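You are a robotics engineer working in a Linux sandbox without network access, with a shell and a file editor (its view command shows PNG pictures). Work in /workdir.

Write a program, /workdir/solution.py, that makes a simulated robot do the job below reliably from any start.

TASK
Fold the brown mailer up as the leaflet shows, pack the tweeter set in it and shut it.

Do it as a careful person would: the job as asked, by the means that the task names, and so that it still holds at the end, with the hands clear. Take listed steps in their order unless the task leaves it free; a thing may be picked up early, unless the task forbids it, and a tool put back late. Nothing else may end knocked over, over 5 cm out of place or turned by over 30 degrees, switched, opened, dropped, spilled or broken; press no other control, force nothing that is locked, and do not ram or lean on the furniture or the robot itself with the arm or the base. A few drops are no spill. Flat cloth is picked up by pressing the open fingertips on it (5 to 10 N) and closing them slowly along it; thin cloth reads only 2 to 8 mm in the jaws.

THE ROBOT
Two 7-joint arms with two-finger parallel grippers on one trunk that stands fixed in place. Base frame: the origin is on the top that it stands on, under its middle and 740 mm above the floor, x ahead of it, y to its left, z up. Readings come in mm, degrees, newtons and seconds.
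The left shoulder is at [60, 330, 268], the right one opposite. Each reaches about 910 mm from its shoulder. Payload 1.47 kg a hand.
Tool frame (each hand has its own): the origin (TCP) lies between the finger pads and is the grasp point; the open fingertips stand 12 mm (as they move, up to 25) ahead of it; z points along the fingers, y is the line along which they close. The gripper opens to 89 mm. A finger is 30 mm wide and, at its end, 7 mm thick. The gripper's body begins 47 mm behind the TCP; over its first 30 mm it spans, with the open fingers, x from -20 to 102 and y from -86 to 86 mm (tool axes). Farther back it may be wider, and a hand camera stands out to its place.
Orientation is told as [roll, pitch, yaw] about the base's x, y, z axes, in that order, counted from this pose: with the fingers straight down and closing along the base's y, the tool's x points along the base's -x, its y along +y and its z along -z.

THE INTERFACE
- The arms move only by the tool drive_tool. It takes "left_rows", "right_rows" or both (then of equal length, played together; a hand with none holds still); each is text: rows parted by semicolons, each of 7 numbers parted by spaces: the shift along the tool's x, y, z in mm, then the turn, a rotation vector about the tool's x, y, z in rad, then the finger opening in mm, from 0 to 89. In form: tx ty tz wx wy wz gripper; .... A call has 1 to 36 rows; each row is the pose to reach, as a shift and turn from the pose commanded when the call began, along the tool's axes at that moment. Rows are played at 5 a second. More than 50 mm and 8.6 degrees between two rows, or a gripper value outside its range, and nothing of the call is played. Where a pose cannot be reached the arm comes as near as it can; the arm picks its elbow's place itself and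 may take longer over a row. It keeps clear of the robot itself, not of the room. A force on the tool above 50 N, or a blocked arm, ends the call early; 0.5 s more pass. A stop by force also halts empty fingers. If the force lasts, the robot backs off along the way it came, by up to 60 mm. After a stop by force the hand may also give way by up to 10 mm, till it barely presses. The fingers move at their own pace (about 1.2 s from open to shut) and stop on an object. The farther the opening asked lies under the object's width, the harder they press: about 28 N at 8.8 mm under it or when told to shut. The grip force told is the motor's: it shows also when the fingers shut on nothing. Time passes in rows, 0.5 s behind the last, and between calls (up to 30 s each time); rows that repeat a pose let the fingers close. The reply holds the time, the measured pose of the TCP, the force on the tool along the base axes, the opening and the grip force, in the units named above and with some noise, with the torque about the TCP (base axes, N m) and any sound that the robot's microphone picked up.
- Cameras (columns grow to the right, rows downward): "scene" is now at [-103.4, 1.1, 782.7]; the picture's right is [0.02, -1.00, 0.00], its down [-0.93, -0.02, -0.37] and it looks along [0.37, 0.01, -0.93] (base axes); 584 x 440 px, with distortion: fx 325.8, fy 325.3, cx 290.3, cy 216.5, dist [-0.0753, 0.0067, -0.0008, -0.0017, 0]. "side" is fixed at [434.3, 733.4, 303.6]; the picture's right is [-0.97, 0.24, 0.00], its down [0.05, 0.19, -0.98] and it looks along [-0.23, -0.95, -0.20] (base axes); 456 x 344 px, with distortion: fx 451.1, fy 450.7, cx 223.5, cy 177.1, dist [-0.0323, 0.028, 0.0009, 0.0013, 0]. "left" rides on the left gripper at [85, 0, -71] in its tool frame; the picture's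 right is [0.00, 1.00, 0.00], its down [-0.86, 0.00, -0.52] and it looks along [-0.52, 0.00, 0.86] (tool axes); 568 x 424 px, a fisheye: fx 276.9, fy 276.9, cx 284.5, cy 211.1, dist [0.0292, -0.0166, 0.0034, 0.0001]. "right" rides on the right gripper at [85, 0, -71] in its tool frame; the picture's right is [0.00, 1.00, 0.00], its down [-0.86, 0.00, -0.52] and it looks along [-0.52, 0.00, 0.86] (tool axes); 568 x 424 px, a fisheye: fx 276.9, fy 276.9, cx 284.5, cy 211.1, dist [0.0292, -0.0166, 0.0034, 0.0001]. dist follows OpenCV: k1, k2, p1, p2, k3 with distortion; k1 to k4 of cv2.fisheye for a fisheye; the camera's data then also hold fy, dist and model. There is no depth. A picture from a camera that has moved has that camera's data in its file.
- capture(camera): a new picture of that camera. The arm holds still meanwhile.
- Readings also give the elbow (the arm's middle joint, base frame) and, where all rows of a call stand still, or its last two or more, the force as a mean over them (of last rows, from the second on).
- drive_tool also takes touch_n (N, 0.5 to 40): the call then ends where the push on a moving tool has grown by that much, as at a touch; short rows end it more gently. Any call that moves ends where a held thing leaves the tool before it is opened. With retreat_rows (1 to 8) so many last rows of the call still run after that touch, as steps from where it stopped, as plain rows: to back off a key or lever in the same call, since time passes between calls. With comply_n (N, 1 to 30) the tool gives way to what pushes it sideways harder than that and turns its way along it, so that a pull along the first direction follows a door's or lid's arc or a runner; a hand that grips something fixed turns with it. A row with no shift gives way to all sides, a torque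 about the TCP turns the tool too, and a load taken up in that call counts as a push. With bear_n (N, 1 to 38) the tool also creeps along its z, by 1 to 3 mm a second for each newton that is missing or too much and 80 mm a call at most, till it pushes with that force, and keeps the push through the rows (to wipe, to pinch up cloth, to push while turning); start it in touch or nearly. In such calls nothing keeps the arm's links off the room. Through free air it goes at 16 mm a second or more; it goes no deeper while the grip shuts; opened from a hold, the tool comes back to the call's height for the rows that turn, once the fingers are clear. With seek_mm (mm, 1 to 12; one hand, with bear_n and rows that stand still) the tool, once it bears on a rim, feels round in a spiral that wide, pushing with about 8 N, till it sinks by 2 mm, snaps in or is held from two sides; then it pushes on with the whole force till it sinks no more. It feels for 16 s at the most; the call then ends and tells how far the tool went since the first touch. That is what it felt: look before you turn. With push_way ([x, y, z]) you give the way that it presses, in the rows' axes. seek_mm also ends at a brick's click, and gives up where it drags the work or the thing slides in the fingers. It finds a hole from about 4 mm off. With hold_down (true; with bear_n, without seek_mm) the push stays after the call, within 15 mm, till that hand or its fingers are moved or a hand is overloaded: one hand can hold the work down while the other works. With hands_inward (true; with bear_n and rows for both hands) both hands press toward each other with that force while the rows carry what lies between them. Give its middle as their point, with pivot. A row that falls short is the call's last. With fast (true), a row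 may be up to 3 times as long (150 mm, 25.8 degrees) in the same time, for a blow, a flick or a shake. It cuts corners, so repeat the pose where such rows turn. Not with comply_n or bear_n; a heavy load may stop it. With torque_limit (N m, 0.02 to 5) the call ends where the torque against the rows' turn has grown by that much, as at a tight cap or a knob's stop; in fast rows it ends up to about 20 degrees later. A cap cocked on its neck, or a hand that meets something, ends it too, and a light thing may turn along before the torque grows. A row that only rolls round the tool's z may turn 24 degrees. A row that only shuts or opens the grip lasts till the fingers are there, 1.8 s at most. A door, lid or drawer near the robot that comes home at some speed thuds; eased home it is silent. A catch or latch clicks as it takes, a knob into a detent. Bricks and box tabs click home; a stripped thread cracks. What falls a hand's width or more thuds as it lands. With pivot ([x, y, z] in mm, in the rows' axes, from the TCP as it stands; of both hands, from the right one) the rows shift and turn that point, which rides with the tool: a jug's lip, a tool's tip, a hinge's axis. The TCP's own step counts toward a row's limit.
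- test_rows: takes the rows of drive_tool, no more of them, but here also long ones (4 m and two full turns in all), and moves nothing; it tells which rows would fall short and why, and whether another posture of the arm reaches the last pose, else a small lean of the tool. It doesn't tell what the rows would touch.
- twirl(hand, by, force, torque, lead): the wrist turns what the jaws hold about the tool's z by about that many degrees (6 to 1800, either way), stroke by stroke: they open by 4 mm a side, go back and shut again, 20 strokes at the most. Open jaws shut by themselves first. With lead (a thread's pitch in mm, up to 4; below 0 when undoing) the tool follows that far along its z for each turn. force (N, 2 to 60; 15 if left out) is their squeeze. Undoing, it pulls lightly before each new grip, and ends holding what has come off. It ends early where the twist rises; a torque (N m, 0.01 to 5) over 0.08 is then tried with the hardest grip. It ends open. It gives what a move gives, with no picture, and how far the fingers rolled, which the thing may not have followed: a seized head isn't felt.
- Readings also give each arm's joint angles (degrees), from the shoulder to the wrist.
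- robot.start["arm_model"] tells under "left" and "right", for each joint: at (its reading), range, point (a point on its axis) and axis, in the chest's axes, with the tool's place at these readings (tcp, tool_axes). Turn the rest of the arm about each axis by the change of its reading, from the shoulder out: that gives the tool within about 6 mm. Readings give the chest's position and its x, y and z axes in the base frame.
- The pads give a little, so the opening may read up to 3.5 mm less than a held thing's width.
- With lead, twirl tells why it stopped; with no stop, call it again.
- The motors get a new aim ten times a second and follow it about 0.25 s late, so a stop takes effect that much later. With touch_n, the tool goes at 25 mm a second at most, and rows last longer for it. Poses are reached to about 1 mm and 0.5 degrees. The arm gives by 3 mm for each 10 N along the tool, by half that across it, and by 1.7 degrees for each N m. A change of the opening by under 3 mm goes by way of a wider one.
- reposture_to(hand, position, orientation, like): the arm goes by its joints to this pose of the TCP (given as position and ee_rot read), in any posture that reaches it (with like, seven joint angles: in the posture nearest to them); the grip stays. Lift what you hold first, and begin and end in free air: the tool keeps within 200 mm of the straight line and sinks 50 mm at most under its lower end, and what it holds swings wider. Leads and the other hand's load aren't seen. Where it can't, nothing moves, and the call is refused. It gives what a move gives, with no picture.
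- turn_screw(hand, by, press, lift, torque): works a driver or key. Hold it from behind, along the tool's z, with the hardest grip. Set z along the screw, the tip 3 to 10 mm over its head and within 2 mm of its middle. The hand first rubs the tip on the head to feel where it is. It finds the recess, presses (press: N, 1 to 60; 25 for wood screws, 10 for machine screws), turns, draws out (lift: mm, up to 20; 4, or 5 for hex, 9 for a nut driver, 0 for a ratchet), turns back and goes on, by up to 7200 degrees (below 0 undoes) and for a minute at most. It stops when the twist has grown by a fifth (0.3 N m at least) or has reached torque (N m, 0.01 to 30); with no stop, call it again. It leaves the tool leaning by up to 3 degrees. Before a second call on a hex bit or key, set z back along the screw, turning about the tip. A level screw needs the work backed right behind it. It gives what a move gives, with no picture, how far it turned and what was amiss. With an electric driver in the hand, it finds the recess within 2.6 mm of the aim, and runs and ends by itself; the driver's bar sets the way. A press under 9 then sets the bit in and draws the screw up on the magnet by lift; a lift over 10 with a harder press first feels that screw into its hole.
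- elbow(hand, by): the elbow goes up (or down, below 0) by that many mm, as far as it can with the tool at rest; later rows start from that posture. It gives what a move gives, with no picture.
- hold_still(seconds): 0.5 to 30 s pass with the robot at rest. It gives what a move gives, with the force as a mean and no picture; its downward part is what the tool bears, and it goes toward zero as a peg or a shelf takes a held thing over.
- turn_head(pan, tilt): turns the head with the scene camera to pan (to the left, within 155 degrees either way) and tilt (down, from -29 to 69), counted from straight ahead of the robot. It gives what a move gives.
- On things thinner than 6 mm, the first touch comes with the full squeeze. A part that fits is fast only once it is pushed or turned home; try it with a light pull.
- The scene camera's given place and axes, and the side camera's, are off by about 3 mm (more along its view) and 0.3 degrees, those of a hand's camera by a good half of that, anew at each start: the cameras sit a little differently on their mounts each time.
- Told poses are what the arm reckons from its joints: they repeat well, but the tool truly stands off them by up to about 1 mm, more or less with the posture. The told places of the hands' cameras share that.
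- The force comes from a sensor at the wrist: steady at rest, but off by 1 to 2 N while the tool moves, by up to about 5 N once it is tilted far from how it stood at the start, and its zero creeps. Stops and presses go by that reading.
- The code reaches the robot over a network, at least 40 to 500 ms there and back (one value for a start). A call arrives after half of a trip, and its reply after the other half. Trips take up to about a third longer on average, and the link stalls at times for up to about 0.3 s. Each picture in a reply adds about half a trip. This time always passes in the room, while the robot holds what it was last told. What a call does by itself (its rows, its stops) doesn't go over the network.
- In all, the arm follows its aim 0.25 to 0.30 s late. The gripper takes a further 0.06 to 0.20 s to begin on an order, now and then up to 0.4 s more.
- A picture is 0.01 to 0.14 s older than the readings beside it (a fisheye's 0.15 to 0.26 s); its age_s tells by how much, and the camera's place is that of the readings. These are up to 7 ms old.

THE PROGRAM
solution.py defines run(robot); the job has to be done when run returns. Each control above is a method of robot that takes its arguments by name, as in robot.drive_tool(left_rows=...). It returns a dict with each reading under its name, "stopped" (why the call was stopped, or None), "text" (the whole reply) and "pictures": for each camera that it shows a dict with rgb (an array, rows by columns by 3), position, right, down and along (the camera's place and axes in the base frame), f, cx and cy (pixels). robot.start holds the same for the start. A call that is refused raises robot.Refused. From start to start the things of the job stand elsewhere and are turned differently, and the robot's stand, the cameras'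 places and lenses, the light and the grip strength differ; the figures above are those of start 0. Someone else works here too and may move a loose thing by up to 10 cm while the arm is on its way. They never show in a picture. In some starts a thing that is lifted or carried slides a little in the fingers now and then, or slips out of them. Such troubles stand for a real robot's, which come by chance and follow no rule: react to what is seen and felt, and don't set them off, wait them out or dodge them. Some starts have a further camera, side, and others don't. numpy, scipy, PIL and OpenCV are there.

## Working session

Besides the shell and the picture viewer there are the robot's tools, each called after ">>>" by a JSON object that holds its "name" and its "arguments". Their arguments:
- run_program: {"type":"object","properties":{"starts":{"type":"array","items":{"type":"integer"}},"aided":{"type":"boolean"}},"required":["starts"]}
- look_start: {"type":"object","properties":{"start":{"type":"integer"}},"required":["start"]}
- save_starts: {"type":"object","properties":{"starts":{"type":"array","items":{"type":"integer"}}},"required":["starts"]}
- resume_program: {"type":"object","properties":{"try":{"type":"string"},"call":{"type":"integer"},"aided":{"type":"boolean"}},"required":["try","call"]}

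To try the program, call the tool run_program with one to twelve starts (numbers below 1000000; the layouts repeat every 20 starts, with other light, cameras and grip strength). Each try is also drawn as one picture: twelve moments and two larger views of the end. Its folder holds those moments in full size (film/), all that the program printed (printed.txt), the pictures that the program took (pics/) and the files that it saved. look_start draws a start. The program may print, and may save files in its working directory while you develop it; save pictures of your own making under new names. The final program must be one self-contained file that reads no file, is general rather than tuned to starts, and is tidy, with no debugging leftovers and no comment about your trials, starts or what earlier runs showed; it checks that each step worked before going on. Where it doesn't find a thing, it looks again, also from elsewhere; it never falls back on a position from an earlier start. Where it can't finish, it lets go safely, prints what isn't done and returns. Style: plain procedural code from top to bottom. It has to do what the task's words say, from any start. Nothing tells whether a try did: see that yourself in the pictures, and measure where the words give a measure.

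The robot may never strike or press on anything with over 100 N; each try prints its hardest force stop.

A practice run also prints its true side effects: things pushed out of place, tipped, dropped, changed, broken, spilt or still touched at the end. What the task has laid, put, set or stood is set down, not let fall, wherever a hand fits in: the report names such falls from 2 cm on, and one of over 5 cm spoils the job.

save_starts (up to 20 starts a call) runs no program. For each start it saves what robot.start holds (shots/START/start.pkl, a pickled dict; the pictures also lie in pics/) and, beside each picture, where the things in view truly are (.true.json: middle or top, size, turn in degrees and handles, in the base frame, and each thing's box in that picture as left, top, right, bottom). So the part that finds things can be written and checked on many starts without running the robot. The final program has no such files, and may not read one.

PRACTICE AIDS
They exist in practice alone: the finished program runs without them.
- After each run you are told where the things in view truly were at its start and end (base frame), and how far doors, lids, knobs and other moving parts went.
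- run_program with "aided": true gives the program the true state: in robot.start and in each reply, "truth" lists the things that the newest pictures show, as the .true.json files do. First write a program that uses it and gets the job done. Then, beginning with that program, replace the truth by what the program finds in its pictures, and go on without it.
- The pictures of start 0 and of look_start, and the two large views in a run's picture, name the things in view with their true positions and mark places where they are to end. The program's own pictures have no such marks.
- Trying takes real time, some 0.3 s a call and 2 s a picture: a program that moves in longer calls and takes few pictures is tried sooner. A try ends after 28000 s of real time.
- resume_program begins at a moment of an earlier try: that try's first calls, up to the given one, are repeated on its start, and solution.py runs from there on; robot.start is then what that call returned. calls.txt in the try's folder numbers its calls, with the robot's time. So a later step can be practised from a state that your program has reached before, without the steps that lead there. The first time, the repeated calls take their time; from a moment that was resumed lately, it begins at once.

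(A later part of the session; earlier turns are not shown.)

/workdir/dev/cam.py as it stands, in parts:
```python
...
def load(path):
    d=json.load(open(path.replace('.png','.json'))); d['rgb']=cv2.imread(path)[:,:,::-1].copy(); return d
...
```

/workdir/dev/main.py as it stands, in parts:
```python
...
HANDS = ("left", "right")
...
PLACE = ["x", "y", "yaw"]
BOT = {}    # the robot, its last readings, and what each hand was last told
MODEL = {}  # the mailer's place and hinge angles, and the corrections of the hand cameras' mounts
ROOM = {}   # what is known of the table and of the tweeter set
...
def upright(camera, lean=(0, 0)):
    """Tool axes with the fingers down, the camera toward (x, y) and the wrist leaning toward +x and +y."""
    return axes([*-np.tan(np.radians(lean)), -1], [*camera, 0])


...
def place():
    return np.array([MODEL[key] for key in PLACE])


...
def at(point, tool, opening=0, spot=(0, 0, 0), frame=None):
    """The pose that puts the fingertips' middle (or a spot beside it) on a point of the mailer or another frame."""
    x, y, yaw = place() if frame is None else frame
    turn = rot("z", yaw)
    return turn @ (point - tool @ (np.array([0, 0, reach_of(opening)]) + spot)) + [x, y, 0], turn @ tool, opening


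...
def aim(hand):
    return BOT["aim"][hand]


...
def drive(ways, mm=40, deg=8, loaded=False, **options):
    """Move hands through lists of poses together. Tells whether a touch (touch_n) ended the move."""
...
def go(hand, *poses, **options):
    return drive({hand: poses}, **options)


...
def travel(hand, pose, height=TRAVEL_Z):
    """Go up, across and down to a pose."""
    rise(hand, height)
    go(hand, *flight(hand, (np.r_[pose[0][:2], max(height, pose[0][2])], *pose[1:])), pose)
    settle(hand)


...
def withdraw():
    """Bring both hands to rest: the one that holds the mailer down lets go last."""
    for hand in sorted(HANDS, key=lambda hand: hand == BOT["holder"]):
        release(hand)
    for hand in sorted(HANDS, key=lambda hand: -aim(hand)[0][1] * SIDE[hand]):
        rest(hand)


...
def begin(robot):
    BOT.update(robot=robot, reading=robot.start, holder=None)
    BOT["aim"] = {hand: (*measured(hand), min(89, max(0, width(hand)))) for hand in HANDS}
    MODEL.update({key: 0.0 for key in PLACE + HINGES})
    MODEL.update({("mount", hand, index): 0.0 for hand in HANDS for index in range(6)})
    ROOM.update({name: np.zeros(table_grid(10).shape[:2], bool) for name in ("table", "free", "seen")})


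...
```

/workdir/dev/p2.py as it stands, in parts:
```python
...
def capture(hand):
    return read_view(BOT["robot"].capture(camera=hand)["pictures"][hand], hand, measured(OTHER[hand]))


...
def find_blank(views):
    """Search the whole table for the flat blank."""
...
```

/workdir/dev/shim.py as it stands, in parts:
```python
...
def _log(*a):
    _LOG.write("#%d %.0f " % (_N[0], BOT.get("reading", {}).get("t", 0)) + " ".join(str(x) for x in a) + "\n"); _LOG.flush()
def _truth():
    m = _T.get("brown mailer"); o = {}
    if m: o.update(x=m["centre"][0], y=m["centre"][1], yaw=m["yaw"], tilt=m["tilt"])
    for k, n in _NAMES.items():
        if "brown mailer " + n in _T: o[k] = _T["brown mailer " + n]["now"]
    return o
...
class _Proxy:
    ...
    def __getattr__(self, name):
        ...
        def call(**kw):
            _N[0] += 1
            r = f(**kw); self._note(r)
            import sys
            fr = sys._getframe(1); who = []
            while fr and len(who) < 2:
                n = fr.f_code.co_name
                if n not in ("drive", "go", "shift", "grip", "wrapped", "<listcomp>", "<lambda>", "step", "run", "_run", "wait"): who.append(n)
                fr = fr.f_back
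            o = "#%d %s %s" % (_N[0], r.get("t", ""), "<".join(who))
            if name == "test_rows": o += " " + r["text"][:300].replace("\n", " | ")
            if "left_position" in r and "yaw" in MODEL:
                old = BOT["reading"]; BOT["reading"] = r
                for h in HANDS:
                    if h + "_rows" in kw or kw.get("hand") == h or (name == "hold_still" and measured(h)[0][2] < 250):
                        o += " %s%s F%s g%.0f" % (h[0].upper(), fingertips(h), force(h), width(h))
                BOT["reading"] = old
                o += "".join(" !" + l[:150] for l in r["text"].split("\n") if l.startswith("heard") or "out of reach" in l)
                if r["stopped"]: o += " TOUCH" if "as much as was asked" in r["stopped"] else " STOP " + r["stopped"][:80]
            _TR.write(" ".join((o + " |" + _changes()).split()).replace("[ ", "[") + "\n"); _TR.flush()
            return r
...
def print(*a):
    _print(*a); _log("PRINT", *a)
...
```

```bash
cd /workdir && cat dev/lib.py; cat dev/tr; ls runs | tail -20; ls
```

```text
import numpy as np, cv2, json, pickle
from scipy.spatial.transform import Rotation as Rot, Slerp
np.set_printoptions(suppress=True, precision=1, linewidth=160)
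R0 = np.diag([-1.0, 1.0, -1.0])
HANDS = ("left", "right")
S = {}

def rot(axis, deg):
    v = np.eye(3)["xyz".index(axis)] if isinstance(axis, str) else np.asarray(axis, float) / np.linalg.norm(axis)
    return Rot.from_rotvec(v * np.radians(deg)).as_matrix()

def measured(hand):
    r = S["last"]
    return np.array(r[hand + "_position"], float), Rot.from_euler("xyz", r[hand + "_ee_rot"], degrees=True).as_matrix() @ R0

def begin(robot):
    S["robot"] = robot; S["last"] = robot.start; S["n"] = 0
    S["cmd"] = {h: measured(h) for h in HANDS}
    S["grip"] = {h: min(89, max(0, robot.start[h + "_grip_width"])) for h in HANDS}
    S["truth"] = {}
    note(robot.start)

def note(r):
    S["last"] = r
    for t in r.get("truth", None) or []:
        if isinstance(t, dict): S["truth"][t["name"]] = t
    return r

def steps(p0, R0_, p1, R1, mm, deg):
    ang = np.degrees(Rot.from_matrix(R0_.T @ R1).magnitude())
    return max(1, int(np.ceil(max(np.linalg.norm(p1 - p0) / mm, ang / deg) - 1e-6)))

def expand(ways, mm=40, deg=8):
    """ways: {hand: [(p,R,g),...]} equal length; returns dense rows"""
    cur = {h: (S["cmd"][h][0], S["cmd"][h][1], S["grip"][h]) for h in ways}
    out = {h: [] for h in ways}
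    for i in range(max(len(w) for w in ways.values())):
        nxt = {}
        for h, w in ways.items():
            p, R, g = w[min(i, len(w) - 1)]
            nxt[h] = (cur[h][0] if p is None else np.asarray(p, float), cur[h][1] if R is None else R, cur[h][2] if g is None else g)
        n = max(steps(*cur[h][:2], *nxt[h][:2], mm, deg) for h in ways)
        for h in ways:
            a, b = cur[h], nxt[h]
            w = Rot.from_matrix(a[1].T @ b[1]).as_rotvec()
            for k in range(1, n + 1):
                out[h].append((a[0] + (b[0] - a[0]) * k / n, a[1] @ Rot.from_rotvec(w * k / n).as_matrix(), a[2] + (b[2] - a[2]) * k / n))
        cur = nxt
    return out

def rows_text(hand, rows):
    p0, Rc = S["cmd"][hand]
    return "; ".join("%.2f %.2f %.2f %.5f %.5f %.5f %.1f" % (*(Rc.T @ (p - p0)), *Rot.from_matrix(Rc.T @ R).as_rotvec(), min(89, max(0, g))) for p, R, g in rows)

def drive(ways, mm=40, deg=8, **kw):
    dense = expand(ways, mm, deg)
    n = len(next(iter(dense.values())))
    i = 0
    while i < n:
        j = min(n, i + 36)
        for h in dense:
            for k in range(i, j):
                if Rot.from_matrix(S["cmd"][h][1].T @ dense[h][k][1]).magnitude() > 2.8:
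                    j = min(j, k); break
        before = dict(S["cmd"])
        args = {h + "_rows": rows_text(h, dense[h][i:j]) for h in dense}
        r = note(S["robot"].drive_tool(**args, **kw))
        S["n"] += 1
        trace(r, list(dense), kw)
        for h in dense:
            p, R, g = dense[h][j - 1]
            S["grip"][h] = g
            S["cmd"][h] = (p, R)
            if r["stopped"] or "bear_n" in kw or "comply_n" in kw:
                pm, Rm = measured(h)
                moved = np.linalg.norm(p - before[h][0]) > 0.01 or "bear_n" in kw
                if moved:
                    f = Rm.T @ np.array(r[h + "_wrist_force"])
                    if "bear_n" in kw and not r["stopped"]:
                        d = R[:, 2] @ (pm - p) - 0.3 * f[2]
                        S["cmd"][h] = (p + R[:, 2] * d, R)
                    else:
                        line = [before[h]] + [x[:2] for x in dense[h][i:j]]
                        best = None
                        for (a, Ra), (b, Rb) in zip(line, line[1:]):
                            t = np.clip((pm - a) @ (b - a) / ((b - a) @ (b - a) + 1e-9), 0, 1)
                            c = a + (b - a) * t
                            if best is None or np.linalg.norm(c - pm) < best[0]:
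                                best = (np.linalg.norm(c - pm), c, Ra @ Rot.from_rotvec(Rot.from_matrix(Ra.T @ Rb).as_rotvec() * t).as_matrix())
                        S["cmd"][h] = best[1:]
            else:
                e = np.linalg.norm(measured(h)[0] - p)
                why = [l for l in r["text"].split("\n") if l.startswith(h) and "out of reach" in l]
                if why or e > 9: print("  !! off", h, measured(h)[0] - p, why)
                if why:
                    S["cmd"][h] = measured(h)
                    if e > 6: raise SystemExit("short")
        if r["stopped"]:
            if "touch_n" not in kw: print("  stopped:", r["stopped"][:90])
            if "held thing left" in r["stopped"] and not S.get("carrying"):
                rest = {}
                for h in dense:
                    k = int(np.argmin([np.linalg.norm(x[0] - measured(h)[0]) for x in dense[h][i:j]])) + i
                    S["cmd"][h] = measured(h); rest[h] = k
                k = min(max(rest.values()) + 1, n - 1)
                return drive({h: dense[h][k:] for h in dense}, 48, 8.5, **kw)
            return r
        i = j
    return r

def go(hand, p=None, R=None, g=None, **kw):
    return drive({hand: [(p, R, g)]}, **kw)

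def down(yaw):
    return rot("z", yaw) @ R0

def show(tag=""):
    r = S["last"]
    print(tag, "t=%.1f" % r["t"], " ".join("%s p=%s r=%s F=%s g=%.1f" % (h[0], np.array(r[h + "_position"]), np.array(r[h + "_ee_rot"]), np.array(r[h + "_wrist_force"]), r[h + "_grip_width"]) for h in HANDS))

def snap(cam):
    r = S["robot"].capture(camera=cam)
    if "left_position" in r: note(r)
    else:
        for t in r.get("truth", None) or []: S["truth"][t["name"]] = t
    return r["pictures"][cam]

from kin import *
import io
LOG = open("log.txt", "w")
_print = print
def print(*a):
    _print(*a, file=LOG); LOG.flush()

def joints(hand):
    return np.array(S["last"][hand + "_joint angles"])

def repose(hand, p, R, q=None):
    p = np.asarray(p, float)
    if q is None: q, e = natural(hand, p, R)
    eul = Rot.from_matrix(R @ R0).as_euler("xyz", degrees=True)
    r = note(S["robot"].reposture_to(hand=hand, position=[float(v) for v in p], orientation=[float(v) for v in eul], like=[float(v) for v in q]))
    S["cmd"][hand] = (p, R) if np.linalg.norm(measured(hand)[0] - p) < 2 else measured(hand)
    print("repose", hand, q, joints(hand), measured(hand)[0] - p, r["stopped"])
    return r

def tip(g):
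    s = (g / 2 - 9) / 55
    return 12 + 55 * np.sqrt(1 - s * s) - 42.0

def axes(z, xhint):
    z = np.asarray(z, float) / np.linalg.norm(z)
    x = np.asarray(xhint, float); x = x - z * (x @ z); x /= np.linalg.norm(x)
    return np.column_stack([x, np.cross(z, x), z])

SHORT = {"front wall": "FW", "back wall": "BW", "left front ear": "lfe", "right front ear": "rfe", "left back ear": "lbe", "right back ear": "rbe", "left outer wall": "lo", "left wall top": "lt", "left inner wall": "li", "right outer wall": "ro", "right wall top": "rt", "right inner wall": "ri", "lid": "LID", "left lid wing": "lw", "right lid wing": "rw", "tuck flap": "TF"}
def angles():
    T = {t["name"]: t for t in S["last"].get("truth") or []}
    m = T.get("brown mailer")
    s = "" if not m else "M=%s %g tilt%g " % (m["centre"], m["yaw"], m["tilt"])
    return s + " ".join("%s=%g" % (v, T["brown mailer " + k]["now"]) for k, v in SHORT.items() if "brown mailer " + k in T and abs(T["brown mailer " + k]["now"]) > 0.4)

def true_frame():
    m = S["truth"]["brown mailer"]
    S["M"] = (np.array([*m["centre"][:2], 0.0]), rot("z", m["yaw"]))
def W(p): return S["M"][0] + S["M"][1] @ np.asarray(p, float)
def V(v): return S["M"][1] @ np.asarray(v, float)
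def Loc(p): return S["M"][1].T @ (np.asarray(p, float) - S["M"][0])
def tool(z, x): return axes(V(z), V(x))
def at(p, R, g=0, off=(0, 0, 0)):
    """pose with the fingertips' middle (plus off, tool axes) at mailer point p"""
    return W(p) - R @ (np.array([0, 0, tip(g)]) + off), R, g
def rep(tag="", hands=HANDS):
    if S.get("quiet"): return
    r = S["last"]
    o = ""
    for h in hands:
        p, R = measured(h)
        o += " %s tip=%s F=%s" % (h[0].upper(), Loc(p + R[:, 2] * tip(r[h + "_grip_width"])), S["M"][1].T @ np.array(r[h + "_wrist_force"]))
    print("@%.1f" % r["t"], tag, o, "|", angles(), "|", r.get("sound", "") or "")

def sync(hand):
    r = drive({hand: [(None, None, None)]})
    S["cmd"][hand] = measured(hand)
def tiploc(h):
    p, R = measured(h)
    return Loc(p + R[:, 2] * tip(S["last"][h + "_grip_width"]))
def hold(h, p, R, n=10, g=0):
    go(h, *at(np.add(p, [0, 0, 15]), R, g))
    go(h, *at(np.add(p, [0, 0, -5]), R, g), touch_n=3, mm=2)
    way = [float(v) for v in R.T @ [0, 0, -1]]
    p0 = S["cmd"][h]
    drive({h: [(None, None, None)] * 5}, bear_n=n, hold_down=True, push_way=way)
    S["cmd"][h] = (np.r_[p0[0][:2], measured(h)[0][2] - 0.3 * n], p0[1])
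def still(h, n=3):
    return drive({h: [(None, None, None)] * n})

def vert(az=0, lean=(0, 0)):
    """tool pointing down, camera toward azimuth az; the wrist leans by lean=(deg toward +x, deg toward +y)"""
    return axes([-np.tan(np.radians(lean[0])), -np.tan(np.radians(lean[1])), -1], [np.cos(np.radians(az)), np.sin(np.radians(az)), 0])
def tipat(p, R, g=0, off=(0, 0, 0)):
    return np.asarray(p, float) - R @ (np.array([0, 0, tip(g)]) + off), R, g
HOME = {"left": np.array([300, 230, 260.0]), "right": np.array([300, -230, 260.0])}
def go_home(g=0):
    order = sorted(HANDS, key=lambda h: -measured(h)[0][1] * (1 if h == "left" else -1))
    for h in order:
        repose(h, HOME[h], vert(0))
    drive({h: [(None, None, g)] * 6 for h in HANDS})

def ltool(cam, lean=(0, 0)):
    """tool in the mailer frame: camera toward cam (x,y); wrist leans by (deg toward +x, deg toward +y)"""
    return S["M"][1] @ axes([-np.tan(np.radians(lean[0])), -np.tan(np.radians(lean[1])), -1], [*cam, 0])
def face(p, R, n, g=0):
    """pose with the bottom edge of the finger face that looks along n (mailer frame) at p"""
    return at(p, R, g, np.array([0, (7 + g / 2) * np.sign(R[:, 1] @ V([*n, 0])), 0]))
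def lift_off(h, dz=100):
    go(h, measured(h)[0] + [0, 0, 0], None) if False else None
    go(h, S["cmd"][h][0] + [0, 0, dz]); sync(h)
def force(h): return S["M"][1].T @ np.array(S["last"][h + "_wrist_force"])

TRACE = open("trace.txt", "w")
def trace(r, hands, kw):
    if "M" not in S: return
    o = "t=%.1f %s" % (r["t"], ",".join("%s=%s" % kv for kv in kw.items() if kv[0] != "push_way"))
    for h in hands:
        o += " %s %s F%s g%.0f" % (h[0].upper(), tiploc(h), force(h), r[h + "_grip_width"])
    _print(o, "STOP" if r["stopped"] else "", angles(), r.get("sound", "") or "", file=TRACE); TRACE.flush()

def split(h, p, R):
    """lean (rotation vector) and the camera's azimuth counted from the arm's own direction"""
    ax = np.cross([0, 0, -1.0], R[:, 2]); s = np.linalg.norm(ax)
    lean = ax / max(s, 1e-9) * np.arctan2(s, -R[2, 2])
    x = Rot.from_rotvec(-lean).apply(R[:, 0])
    return lean, (np.degrees(np.arctan2(x[1], x[0])) - armaz(h, p, R[:, 2]) + 180) % 360 - 180
def armaz(h, p, z):
    w = p - 247 * z
    return np.degrees(np.arctan2(w[1] - (330 if h == "left" else -330), w[0] - 60))
def flight(h, p, R, g, start=None):
    p0, Ra = start or S["cmd"][h]
    (l0, a0), (l1, a1) = split(h, p0, Ra), split(h, p, R)
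    n = int(abs(a1 - a0) / 30) + 1; out = []
    for u in np.arange(1, n + 1) / n:
        q = p0 + (p - p0) * u; L = Rot.from_rotvec(l0 + (l1 - l0) * u).as_matrix()
        out.append((q, L @ vert(a0 + (a1 - a0) * u + armaz(h, q, -L[:, 2])), g))
    return out
def fly(h, p, R, g=0):
    return drive({h: flight(h, p, R, g)})
#!/bin/sh
# dev/tr RUN FROM TO [width]
awk -v a=$2 -v b=$3 '{n=substr($1,2)+0} n>=a&&n<=b' /workdir/runs/$1/trace.txt | cut -c1-${4:-230}
036_start7
037_start7
038_start7
039_start7
040_start7
041_start7
042_start7
043_start7
044_start7
045_start7
046_start7
047_start7
048_start7
049_start7
050_start7
051_start7
052_start0
052_start15
052_start19
052_start3
__pycache__
dev
m0.png
m10.png
pics
runs
shots
solution.py
start0
v.png
v2.png
```

```bash
cd /workdir && ls pics | head -30; ls shots | head -30; ls shots/15 shots/15/pics; cat start0/pics/000_scene.true.json 2>/dev/null | head -60; cat runs/052_start3/log.txt; dev/tr 052_start3 30 60
```

```text
0
1
10
11
12
13
14
15
16
17
18
19
2
3
4
5
6
7
8
9
shots/15:
pics
start.pkl

shots/15/pics:
000_left.json
000_left.png
000_left.true.json
000_right.json
000_right.png
000_right.true.json
000_scene.json
000_scene.png
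000_scene.true.json
000_side.json
000_side.png
000_side.true.json
#13 24 tweeter [0.76, 0.82] 1.0s [188.3 314.8 -46. ] err [ 2.3 -1.2  0. ]
#13 24 blank q [0.82] 0.2s model [140.3 -45.6 106. ] err [0.3 1.4 0. ]
#17 31 grasp [ 0.   0.  15.1] [-0.4 -0.  -0.9] [250. 400.   0.]
#20 38 tweeter [0.66, 0.72] 0.1s [185.4 314.8 -46. ] err [-0.6 -1.2  0. ]
#37 62 tweeter [0.75, 0.79] 0.1s [250.1 401.    0. ] err [0.1 1.  0. ]
#39 62 blank q [0.67] 0.2s model [138.5 -46.9 106.3] err [-1.5  0.1  0.3]
#39 62 clamp [((147.5, -76), (-1, 0, 3)), ((-147.5, -76), (1, 0, 28))] to [253.  -90.   21.3] 0.4s
#52 90 PRINT bringing the blank within reach: stopped in row 10 (left hand): the force on the tool passed its limit at 50 N (the readings are from after the stop)
#66 113 blank q [0.73] 0.2s model [144.2 -50.2  93.8] err [-1.8  3.8  0.8]
#66 113 clamp [((147.5, -76), (-1, 0, 3)), ((-147.5, -76), (1, 0, 28))] to [ 253.  -145.    37.5] 0.3s
#89 161 e 871, in run
    step("bringing the blank within reach", slide_blank, check_blank, lambda: stands_at(FLAT_STATION), 8)
    ~~~~^^^^^^^^^^^^^^^^^^^^^^^^^^^^^^^^^^^^^^^^^^^^^^^^^^^^^^^^^^^^^^^^^^^^^^^^^^^^^^^^^^^^^^^^^^^^^^^^^
  File "solution.py", line 849, in step
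    withdraw()
    ~~~~~~~~^^
  File "solution.py", line 379, in withdraw
    rest(hand)
    ~~~~^^^^^^
  File "solution.py", line 358, in rest
    travel(hand, pose)
    ~~~~~~^^^^^^^^^^^^
  File "solution.py", line 331, in travel
    settle(hand)
    ~~~~~~^^^^^^
  File "solution.py", line 294, in settle
    go(hand, (None, None, None))
    ~~^^^^^^^^^^^^^^^^^^^^^^^^^^
  File "solution.py", line 281, in go
    return drive({hand: poses}, **options)
  File "solution.py", line 274, in drive
    raise Mishap(stop.split(";")[0])
<run_path>.Mishap: stopped in row 1 (right hand): the arm was blocked (forearm on something outside)

#30 52.7 release<withdraw L[397.3 -231.3 110.8] F[0. 0. 0.2] g84 |
#31 53.6 settle<release L[397.3 -231.5 110.7] F[-0.1 0.1 0.2] g84 |
#32 55.0 rise<release L[397.3 -231.7 259.2] F[0. 0. 0.8] g84 |
#33 60.1 travel<rest L[239.1 -206.5 254.1] F[-0.2 -0.2 0.6] g0 |
#34 61.6 travel<rest L[217.6 -203.8 254.9] F[-0.2 0.2 0.3] g0 |
#35 62.5 settle<travel L[217.7 -203.9 255. ] F[-0.1 0. 0.2] g0 |
#36 capture<check_tweeter |
#37 capture<check_tweeter |
#38 capture<check_blank |
#39 capture<check_blank |
#40 69.9 travel<slide_blank L[174. -100.4 182.7] F[-0.3 -0. -0.1] g0 |
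#41 72.1 travel<slide_blank L[163.8 -75.7 110.4] F[-0.1 0.2 0.2] g0 |
#42 73.0 settle<travel L[163.7 -75.7 110.7] F[-0.3 0.1 0.3] g0 |
#43 78.3 travel<slide_blank R[-164.6 -75.8 171.1] F[-0.8 0.3 -0.3] g0 |
#44 79.6 travel<slide_blank R[-162.5 -76. 114. ] F[-0.4 0.6 0. ] g0 |
#45 80.4 settle<travel R[-162.8 -75.7 114. ] F[-0.2 0.4 -0.2] g0 |
#46 within_reach<slide_blank every row is in reach |
#47 82.4 slide_blank<<module> L[164.1 -75.8 9.3] F[-0.3 -0.1 -0.1] g0 R[-162.4 -75.6 12.2] F[-0.5 -0.1 -0.5] g0 |
#48 83.3 settle<slide_blank L[164.1 -75.7 9.4] F[-0.1 0.1 0.3] g0 |
#49 84.1 settle<slide_blank R[-162.5 -75.5 12.2] F[-0.5 0.3 -0.5] g0 |
#50 85.4 slide_blank<<module> L[162.9 -76.2 1. ] F[-0.1 0.3 -0.2] g0 R[-162.9 -76.3 4.2] F[-0. 0.2 -0.3] g0 |
#51 87.1 slide_blank<<module> L[152.5 -75.6 1.9] F[3. 0.2 5.5] g0 R[-152.6 -76.5 4.6] F[-3. -0.2 3.6] g0 | M=140,-46,106
#52 89.5 slide_blank<<module> L[91.9 -154.1 0.6] F[0.3 0.6 2.1] g0 R[-189.2 -37.6 3.9] F[-0.5 0.4 -0.6] g0 STOP stopped in row 10 (left hand): the force on the tool passed its limit at 50 N (t | M=146,-54,93
#53 90.9 release<withdraw L[91.5 -154.4 25.1] F[-0.3 0.4 -0.4] g0 |
#54 91.8 settle<release L[91.8 -154. 25.5] F[-0.4 0. -0.1] g0 |
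#55 93.7 rise<release L[92.5 -154.4 247.4] F[-0.3 -0.3 -0.2] g0 |
#56 94.9 release<withdraw R[-188.9 -37.4 29.1] F[-0.6 0.5 -0.9] g0 |
#57 95.8 settle<release R[-188.8 -37.4 28.9] F[-0.6 0.3 -0.8] g0 |
#58 97.7 rise<release R[-189. -37.2 250.6] F[-0.3 0.4 -0.4] g0 |
#59 102.8 travel<rest R[-201.8 -75.2 254.3] F[-0.2 0.3 -0.3] g0 |
#60 104.5 travel<rest R[-204. -82.5 256.1] F[-0.1 0.1 -0.1] g0 |
```

View /workdir/start0/pics/000_scene.png

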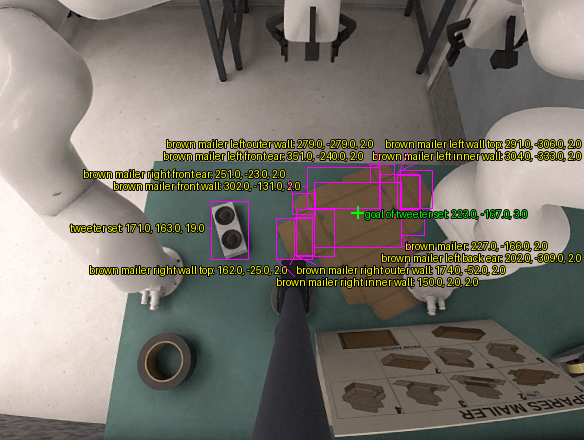

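```bash
cd /workdir && ls -la *.png; python3 -c "
import cv2
a=cv2.imread('start0/pics/000_scene.png'); print(a.shape)
import glob
for s in (15,16):
    for c in ('scene','left','right','side'):
        a=cv2.imread(f'shots/{s}/pics/000_{c}.png'); print(s,c,None if a is None else a.shape)
"; ls runs | head -40; cat shots/15/pics/000_scene.true.json | head -c 1500
```

```text
-rw-r--r-- 1 agent agent 3273430 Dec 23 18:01 m0.png
-rw-r--r-- 1 agent agent 3466705 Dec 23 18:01 m10.png
-rw-r--r-- 1 agent agent 1339390 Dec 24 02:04 v.png
-rw-r--r-- 1 agent agent  713941 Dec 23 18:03 v2.png
(440, 584, 3)
15 scene (440, 584, 3)
15 left (424, 568, 3)
15 right (424, 568, 3)
15 side (344, 456, 3)
16 scene (440, 584, 3)
16 left (424, 568, 3)
16 right (424, 568, 3)
16 side (344, 456, 3)
002_start3
003_start4
004_start17
005_start17
006_start4
007_start4
008_start17
009_start17
010_start17
011_start16
012_start4
013_start4
014_start7
015_start7
016_start7
017_start7
018_start7
019_start7
020_start7
021_start7
022_start7
023_start7
024_start7
025_start7
026_start7
027_start7
028_start7
029_start7
030_start7
031_start7
032_start7
033_start7
034_start7
035_start7
036_start7
037_start7
038_start7
039_start7
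040_start7
041_start7
{"time_s": 0.0, "things": [{"name": "brown mailer", "centre": [35.0, 170.0, 2.0], "size": [196.0, 113.0, 3.0], "yaw": -91.0, "tilt": 0, "foot_top_z": [0.0, 3.0], "box": [210, 262, 291, 333]}, {"name": "tweeter set", "centre": [220.0, -44.0, 19.0], "size": [135.0, 57.0, 38.0], "yaw": -104.0, "tilt": 0, "foot_top_z": [0.0, 38.0], "box": [411, 277, 498, 343]}, {"name": "brown mailer inside", "top": [39.0, 170.0, 3.0], "size": [152.0, 86.0], "yaw": -91.0}, {"name": "leaflet", "centre": [458.0, 246.0, 133.0], "size": [420.0, 193.0, 265.0], "yaw": -80.0, "tilt": 0, "foot_top_z": [0.0, 265.0], "box": [315, 84, 497, 267]}, {"name": "brown mailer tuck flap", "centre": [277.0, 166.0, 2.0], "handles": [[292.0, 166.0, 2.0]], "moves": "turns", "axis": [-0.02, -1.0, 0.0], "pivot": [254.0, 166.0, 2.0], "now": -0.0, "shut_open": [90.0, 0.0], "box": [345, 240, 419, 278]}, {"name": "brown mailer right lid wing", "centre": [199.0, 61.0, 2.0], "handles": [[211.0, 44.0, 2.0]], "moves": "turns", "axis": [-1.0, 0.02, 0.0], "pivot": [196.0, 80.0, 2.0], "now": 0.0, "shut_open": [90.0, 0.0], "box": [359, 279, 412, 300]}, {"name": "tape dispenser", "centre": [440.0, 680.0, 36.0], "size": [150.0, 58.0, 72.0], "yaw": -75.0, "tilt": 0, "foot_top_z": [0.0, 72.0], "box": [266, 151, 323, 183]}, {"name": "brown mailer lid", "centre": [199.0, 167.0, 2.0], "moves": "turns", "axis": [-0.02, -1.0, 0.0], "pivot": [144.0, 168.0, 2.0], "now": -0.0, "shut_open": [90.0, 0.0], "box": [296, 244, 407, 296]}, {"name": "br
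```

View /workdir/v2.png

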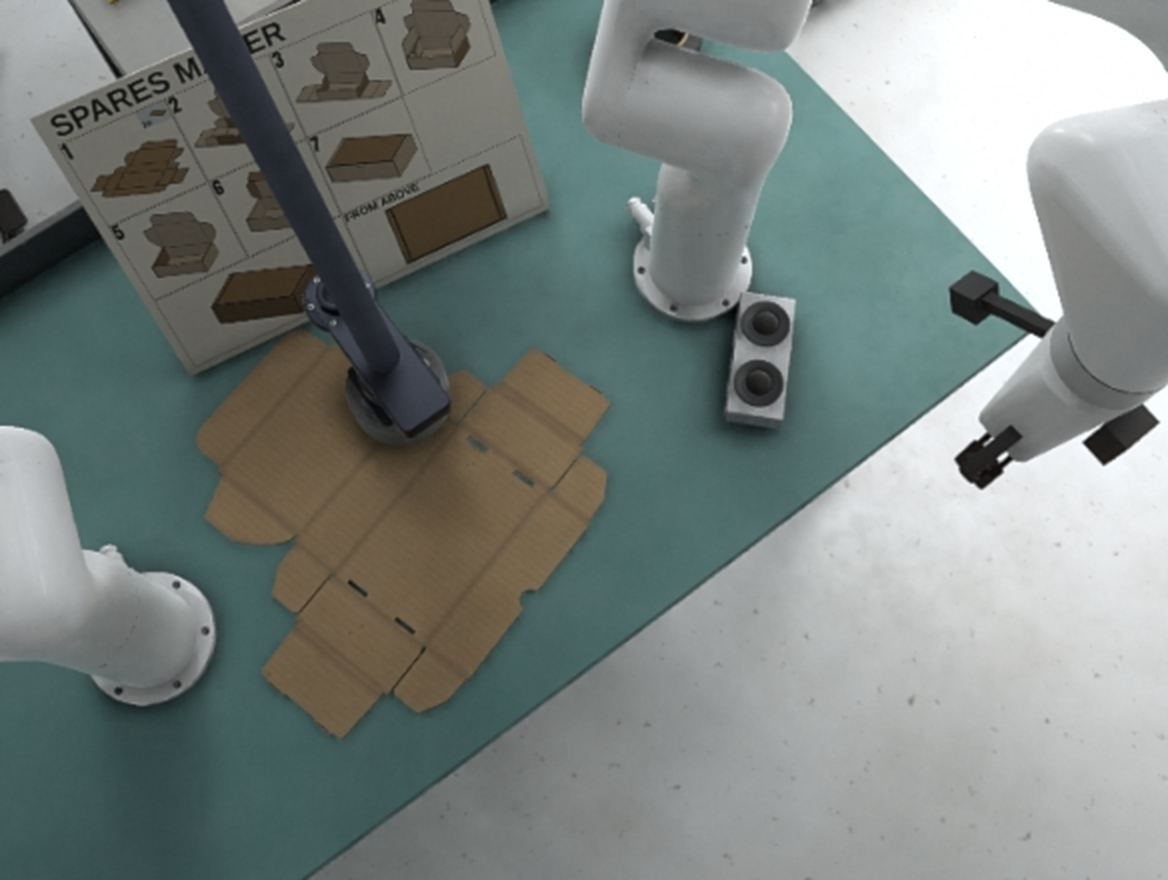

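```bash
cd /workdir && ls runs/052_start3 runs/052_start3/film; dev/tr 052_start3 60 90 200; sed -n 50,56p runs/052_start3/calls.txt | cut -c1-400; python3 - <<'E'
import json,glob
for s in range(20):
    T={}
    for f in glob.glob(f'shots/{s}/pics/*.true.json'):
        for t in json.load(open(f))['things']: T[t['name']]=t
    m=T.get('brown mailer'); w=T.get('tweeter set')
    print(s, m and (m['centre'][:2],m['yaw']), w and (w['centre'][:2],w['yaw']), [(k,v['centre'][:2]) for k,v in T.items() if not k.startswith('brown') and k!='tweeter set' and 'centre' in v])
E
```

```text
runs/052_start3:
calls.txt
film
film.png
log.txt
pics
printed.txt
solution.py
trace.txt
view_004.pkl
view_005.pkl
view_012.pkl
view_013.pkl
view_020.pkl
view_036.pkl
view_037.pkl
view_038.pkl
view_039.pkl
view_065.pkl
view_066.pkl

runs/052_start3/film:
00_0s.png
01_15s.png
02_27s.png
03_43s.png
04_55s.png
05_70s.png
06_90s.png
07_103s.png
08_119s.png
09_134s.png
10_150s.png
11_161s.png
#60 104.5 travel<rest R[-204. -82.5 256.1] F[-0.1 0.1 -0.1] g0 |
#61 105.3 settle<travel R[-204.1 -82.5 256.1] F[-0. 0.3 -0.4] g0 |
#62 111.0 travel<rest L[205.9 -201. 254.8] F[-0. 0.3 0. ] g0 |
#63 112.2 travel<rest L[217.2 -206.1 255.2] F[-0.4 0.1 -0.1] g0 |
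#64 113.1 settle<travel L[217.2 -206.1 255.2] F[-0.4 0.2 0.1] g0 |
#65 capture<check_blank |
#66 capture<check_blank |
#67 118.7 travel<slide_blank L[179.3 -87.9 181.2] F[0. 0. -0.1] g0 |
#68 120.6 travel<slide_blank L[164.7 -75.4 110.4] F[-0.1 0.2 0.1] g0 |
#69 121.5 settle<travel L[164.7 -75.6 110.8] F[-0.2 0. -0.2] g0 |
#70 127.2 travel<slide_blank R[-164.6 -80.5 177.5] F[-0.1 -0.1 -0.9] g0 |
#71 129.0 travel<slide_blank R[-163.3 -75.4 113.9] F[-0.3 0. -0.3] g0 |
#72 129.9 settle<travel R[-163.3 -75.5 113.6] F[-0.4 0.1 -0.7] g0 |
#73 within_reach<slide_blank every row is in reach |
#74 131.3 slide_blank<<module> L[162.6 -75.9 9.4] F[-0.4 0. 0. ] g0 R[-162.1 -76.1 12.5] F[-0.5 -0.2 -0.7] g0 |
#75 132.2 settle<slide_blank L[162.7 -76.1 9.4] F[-0.4 0. -0.2] g0 |
#76 133.1 settle<slide_blank R[-162.2 -76.1 12.6] F[-0.5 -0.1 -0.5] g0 |
#77 134.3 slide_blank<<module> L[163.4 -76.2 1.5] F[-0.2 -0.2 0. ] g0 R[-162.7 -75.9 4. ] F[-0.5 0.1 -0.8] g0 |
#78 136.0 slide_blank<<module> L[152.5 -76.5 1.6] F[1.2 0.2 2.8] g0 R[-152.5 -75.8 4.6] F[-3.6 -0.6 4.6] g0 | M=145,-51,94
#79 142.3 slide_blank<<module> L[-80.8 -271.2 1.5] F[-0.2 0.1 -0.5] g0 R[-249.1 -18. 4.1] F[-0.6 0. 0.2] g0 | M=189,-87,70
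#80 143.8 slide_blank<<module> L[-75.3 -278.6 61.4] F[-0.4 0. -0.3] g0 R[-254.8 -9. 63.3] F[-0.7 0.4 -0.2] g0 | M=188,-87,69
#81 145.1 release<withdraw L[162.3 -75.9 86.3] F[-0.3 -0.3 -0.2] g0 |
#82 145.9 settle<release L[162.1 -75.9 86.1] F[-0.3 -0.3 -0.2] g0 |
#83 147.8 rise<release L[161.2 -75.9 248.5] F[-0.1 -0.3 -0.4] g0 |
#84 149.1 release<withdraw R[-161.8 -75.5 88. ] F[-0.5 -0.2 -0.8] g0 |
#85 149.9 settle<release R[-161.8 -75.5 87.9] F[-0.8 -0.2 -0.6] g0 |
#86 151.7 rise<release R[-162.3 -76.2 250.4] F[-0.7 -0.3 -0.8] g0 |
#87 156.8 travel<rest R[-70.1 -75.1 253.4] F[-0.3 -0.1 -0.6] g0 |
#88 159.6 travel<rest R[-28.5 -74.3 255.8] F[-0.1 -0.2 -0.4] g0 |
#89 161.3 settle<travel R[-27.2 -71.1 258. ] F[-0.2 -0.1 -0.2] g0 STOP stopped in row 1 (right hand): the arm was blocked (forearm on something outside |
50 85.4 s drive_tool
51 87.1 s drive_tool
52 89.5 s drive_tool
53 90.9 s drive_tool
54 91.8 s drive_tool
55 93.7 s drive_tool
56 94.9 s drive_tool
0 ([227.0, -166.0], 115.0) ([171.0, 163.0], -160.0) []
1 ([199.0, -104.0], 103.0) ([203.0, 166.0], -177.0) []
2 ([188.0, -150.0], 104.0) ([218.0, 144.0], 36.0) []
3 ([140.0, -47.0], 106.0) ([186.0, 316.0], -46.0) []
4 ([279.0, -168.0], 80.0) ([155.0, 154.0], 138.0) []
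5 ([239.0, -241.0], 71.0) ([171.0, 118.0], -99.0) []
6 ([216.0, -187.0], 79.0) ([219.0, 189.0], -170.0) []
7 ([246.0, -151.0], 79.0) ([205.0, 242.0], 65.0) []
8 ([182.0, -96.0], 61.0) ([261.0, 292.0], -55.0) []
9 ([218.0, -128.0], 109.0) ([257.0, 106.0], 138.0) []
10 ([244.0, -150.0], 95.0) ([102.0, 132.0], 167.0) []
11 ([211.0, -103.0], 53.0) ([241.0, 297.0], 5.0) []
12 ([186.0, -151.0], 68.0) ([174.0, 192.0], 147.0) []
13 ([176.0, -135.0], 76.0) ([132.0, 129.0], 95.0) []
14 ([258.0, -87.0], 60.0) ([203.0, 208.0], -177.0) []
15 ([35.0, 170.0], -91.0) ([220.0, -44.0], -104.0) [('leaflet', [458.0, 246.0]), ('tape dispenser', [440.0, 680.0]), ('duct tape', [440.0, -270.0])]
16 ([87.0, 169.0], -88.0) ([215.0, -81.0], -6.0) [('leaflet', [468.0, 142.0]), ('tape dispenser', [440.0, 680.0])]
17 ([239.0, -21.0], 84.0) ([268.0, 317.0], -68.0) []
18 ([239.0, -101.0], 127.0) ([231.0, 143.0], 127.0) []
19 ([147.0, -83.0], 100.0) ([0.0, 153.0], 118.0) []
```

```bash
cd /workdir && python3 -c "
import cv2,numpy as np
a=[cv2.imread('runs/052_start3/film/'+n) for n in ('06_90s.png','11_161s.png')]
print(a[0].shape)
cv2.imwrite('v.png',np.hstack(a))"
```

```text
(400, 640, 3)
```

View /workdir/v.png

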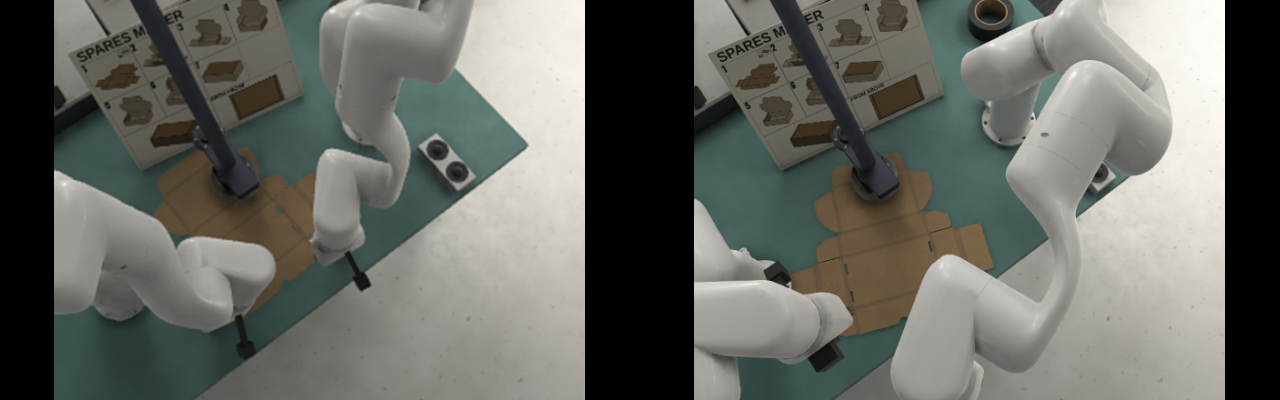

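```bash
cd /workdir && python3 - <<'E'
import re
s=open('dev/shim.py').read()
s=s.replace('''                BOT["reading"] = old
''','''                        if r["stopped"] and "as much as" not in r["stopped"] or name == "reposture_to" or who[:2] == ["settle", "travel"]: o += " q" + str(np.round(r[h + "_joint angles"]).astype(int))
                BOT["reading"] = old
''')
open('dev/shim.py','w').write(s)
E
cat > dev/x1.py <<'E'
def _run(robot):
    begin(robot)
    ROOM["packer"]="left"
    views=[capture(h) for h in HANDS]; find_blank(views)
    t=_truth(); MODEL.update(x=t["x"],y=t["y"],yaw=t["yaw"])
    def seat_pose(seat, st, gap, z, frame):
        p,b=np.array(seat[0],float),np.array(seat[1],float); cam,lean=st
        tool=upright(b*cam,-b*lean)
        return at(np.array([*(p+b*gap),z]),tool,0,(15*np.sign(tool[:2,0]@-b),0,0),frame)
    for lean in (2,22):
        start=place()
        holds={"left":(((152.5,61),(.707,.707)),(1,4)),"right":(((-152.5,-61),(-.707,-.707)),(-1,lean))}
        Z={}
        for h in HANDS:
            travel(h,seat_pose(*holds[h],14,12,start),150)
            go(h,seat_pose(*holds[h],14,-3,start),mm=1.5,touch_n=2)
            Z[h]=aim(h)[0][2]-seat_pose(*holds[h],14,0,start)[0][2]+0.5
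        _log(Z)
        for gap in (3,1,0,-1,-2,-3,-4,0):
            drive({h:[seat_pose(*holds[h],gap,Z[h],start)]*3 for h in HANDS},mm=3)
        end=start+([50,-40,-35] if lean==2 else [10,-20,-25])
        for a,b in ((0,.5),(.5,1)):
            drive({h:[seat_pose(*holds[h],0,Z[h],start+(end-start)*u) for u in np.linspace(a,b,8)] for h in HANDS},mm=6,touch_n=15)
        MODEL.update(zip(PLACE,end)); _log(end,_truth()["x"],_truth()["y"],_truth()["yaw"])
        drive({h:[seat_pose(*holds[h],10,Z[h]+1,end),seat_pose(*holds[h],10,60,end)] for h in HANDS},mm=10)
        t=_truth(); MODEL.update(x=t["x"],y=t["y"],yaw=t["yaw"])
    withdraw()
E
dev/mk dev/x1.py
```

```text
(no output)
```

>>> {"name": "resume_program", "arguments": {"try": "052_start3", "call": 39, "aided": true}}

```text
start 3: the program ran to its end; ended at 94 s after 18 calls; force stops 0; side effects: pressed on wally- with the arm or base; picture: runs/053_start3/film.png
truly, at the start (base frame, mm): brown mailer middle [140.0, -47.0, 2.0], turned 106.0 degrees; tweeter set middle [186.0, 316.0, 19.0], turned -46.0 degrees; brown mailer inside top [136.0, -48.0, 3.0], turned 106.0 degrees; brown mailer left front ear middle [252.0, -139.0, 2.0], turned to -0.0 degrees (shut 90.0, open 0.0); brown mailer left inner wall middle [191.0, -223.0, 2.0], turned to 0.0 degrees (shut 90.0, open 0.0); brown mailer left wall top middle [183.0, -195.0, 2.0], turned to 0.0 degrees (shut 90.0, open 0.0); brown mailer left outer wall middle [175.0, -167.0, 2.0], turned to -0.0 degrees (shut 90.0, open 0.0); brown mailer right front ear middle [185.0, 91.0, 2.0], turned to -0.0 degrees (shut 90.0, open 0.0)
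truly, at the end (base frame, mm): brown mailer middle [144.0, -53.0, 2.0], turned 103.0 degrees; tweeter set middle [250.0, 400.0, 19.0], turned 0.0 degrees; brown mailer inside top [140.0, -53.0, 3.0], turned 103.0 degrees; brown mailer right back ear middle [38.0, 46.0, 2.0], turned to 0.0 degrees (shut 90.0, open 0.0); brown mailer left front ear middle [251.0, -151.0, 2.0], turned to 0.0 degrees (shut 90.0, open 0.0); brown mailer right wall top middle [109.0, 98.0, 2.0], turned to 0.1 degrees (shut 90.0, open 0.0); brown mailer right inner wall middle [103.0, 127.0, 2.0], turned to 0.1 degrees (shut 90.0, open 0.0); brown mailer right outer wall middle [116.0, 69.0, 2.0], turned to -0.0 degrees (shut 90.0, open 0.0); brown mailer left wall top middle [179.0, -203.0, 2.0], turned to 0.0 degrees (shut 90.0, open 0.0); brown mailer left inner wall middle [186.0, -232.0, 2.0], turned to 0.0 degrees (shut 90.0, open 0.0); brown mailer left outer wall middle [172.0, -174.0, 2.0], turned to 0.0 degrees (shut 90.0, open 0.0); brown mailer right lid wing middle [-41.0, 14.0, 2.0], turned to 0.0 degrees (shut 90.0, open 0.0); brown mailer right front ear middle [197.0, 82.0, 2.0], turned to 0.0 degrees (shut 90.0, open 0.0); brown mailer back wall middle [63.0, -71.0, 2.0], turned to 0.0 degrees (shut 90.0, open 0.0); brown mailer front wall middle [225.0, -34.0, 2.0], turned to 0.0 degrees (shut 90.0, open 0.0); brown mailer left back ear middle [92.0, -188.0, 2.0], turned to 0.0 degrees (shut 90.0, open 0.0)
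truly, parts that move: brown mailer left front ear turns from 90 (shut) to 0 (open) degrees: -0 at the start, -0 to -0 on the way, 0 at the end; brown mailer left inner wall turns from 90 (shut) to 0 (open) degrees: 0 at the start, 0 to 0 on the way, 0 at the end; brown mailer left wall top turns from 90 (shut) to 0 (open) degrees: 0 at the start, 0 to 0 on the way, 0 at the end; brown mailer left outer wall turns from 90 (shut) to 0 (open) degrees: -0 at the start, -0 to -0 on the way, 0 at the end; brown mailer right front ear turns from 90 (shut) to 0 (open) degrees: -0 at the start, -0 to -0 on the way, 0 at the end; brown mailer right inner wall turns from 90 (shut) to 0 (open) degrees: 0 at the start, 0 to 0.1 on the way, 0.1 at the end; brown mailer right wall top turns from 90 (shut) to 0 (open) degrees: 0 at the start, 0 to 0.1 on the way, 0.1 at the end; brown mailer right outer wall turns from 90 (shut) to 0 (open) degrees: -0 at the start, -0 to -0 on the way, -0 at the end
 ~~~~~^^^^^^^^^^^^^^^^^^^^^^^^^^^^^^^^^^^^^^^^^^^^^^^^^^^^^^^^^^^^^^^^^^^^^^^^^^^^^^^^^^^^^^^^^^^^^^^^^^^^^^^^^^^^^^^^^^
  File "solution.py", line 274, in drive
    raise Mishap(stop.split(";")[0])
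<run_path>.Mishap: stopped in row 1 (right hand): the arm was blocked (forearm on something outside)
```

```bash
cd /workdir && dev/tr 053_start3 1 40 250; head -3 runs/053_start3/log.txt; cat runs/053_start3/printed.txt | head -5
```

```text
#1 capture<<module> | M=140,-47,106 TW=250,400,19,0 tilt0
#2 capture<<module> |
#3 66.9 travel<<module> L[173.7 82.1 13.3] F[-0.1 0.1 -0.2] g0 |
#4 67.8 settle<travel L[173.3 81.5 13.9] F[-0.1 0.1 0.2] g0 q[92 -20 9 174 15 28 -121] |
#5 70.7 <module><_run_code L[172. 81.9 1. ] F[0.3 0. 0.9] g0 TOUCH |
#6 72.8 travel<<module> R[-173.4 -80.9 12.8] F[0.3 -0.4 0.3] g0 |
#7 73.7 settle<travel R[-173.2 -81.2 12.3] F[0.2 0. -0.1] g0 q[64 -21 -38 173 -33 27 -93] |
#8 76.3 <module><_run_code R[-173. -81.6 0.8] F[0. 0.1 -0.3] g0 TOUCH |
#9 78.2 <module><_run_code L[165.1 75.2 1.2] F[-0.2 0.2 0.2] g0 R[-165.3 -74.3 0.7] F[-0.3 -0.2 -0.1] g0 |
#10 79.5 <module><_run_code L[163.9 73. 1.2] F[-0.1 0.2 0.1] g0 R[-163.6 -73.3 0.9] F[-0.2 0.1 -0.1] g0 |
#11 80.8 <module><_run_code L[163. 72.4 1.2] F[-0. 0.3 0. ] g0 R[-162.7 -72.8 0.8] F[-0.2 0.2 -0.1] g0 |
#12 82.0 <module><_run_code L[162.3 72. 2.1] F[-0. 0.2 0.1] g0 R[-162.7 -71.1 0.8] F[-0.2 0.1 -0.1] g0 |
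#13 83.3 <module><_run_code L[161.4 71.4 2.4] F[0.1 0.5 1.1] g0 R[-161.7 -70.5 0.9] F[-0.1 0.1 0. ] g0 | M=141,-47,106
#14 84.6 <module><_run_code L[160.8 71.1 2.1] F[1.2 1. 3. ] g0 R[-161.2 -70. 0.9] F[-2.1 -0.8 0.1] g0 |
#15 85.9 <module><_run_code L[161.2 69.5 2. ] F[2.6 0.9 1.5] g0 R[-160.9 -69.4 1. ] F[-3. -1.2 0.1] g0 | M=140,-47,106
#16 87.3 <module><_run_code L[162.9 72.5 2.1] F[-0.3 0.3 0.1] g0 R[-162.4 -72.1 0.8] F[0. 0. -0.2] g0 | M=139,-47,106
#17 89.1 <module><_run_code L[160.5 59.5 2.8] F[-0.1 0. 0. ] g0 R[-172.9 -65.6 0.8] F[0.2 -0.1 -0.1] g0 TOUCH | M=144,-53,103
#18 94.1 <module><_run_code L[162.2 59.4 1.9] F[-0.4 0.1 0.1] g0 q[90 -16 6 174 12 24 -130] R[-179.4 -80.8 5.1] F[-0.1 0. -0.3] g0 q[96 -52 -80 169 -75 55 -60] STOP stopped in row 1 (right hand): the arm was blocked (forearm on something outside |
#2 63 blank q [0.64] 0.2s model [138.5 -47.1 106.2] err [-1.5 -0.1  0.2]
#8 76 {'left': np.float64(0.43472010518333803), 'right': np.float64(0.7311834315557242)}
#18 94 Traceback (most recent call last):
 ~~~~~^^^^^^^^^^^^^^^^^^^^^^^^^^^^^^^^^^^^^^^^^^^^^^^^^^^^^^^^^^^^^^^^^^^^^^^^^^^^^^^^^^^^^^^^^^^^^^^^^^^^^^^^^^^^^^^^^^
  File "solution.py", line 274, in drive
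    raise Mishap(stop.split(";")[0])
<run_path>.Mishap: stopped in row 1 (right hand): the arm was blocked (forearm on something outside)
```

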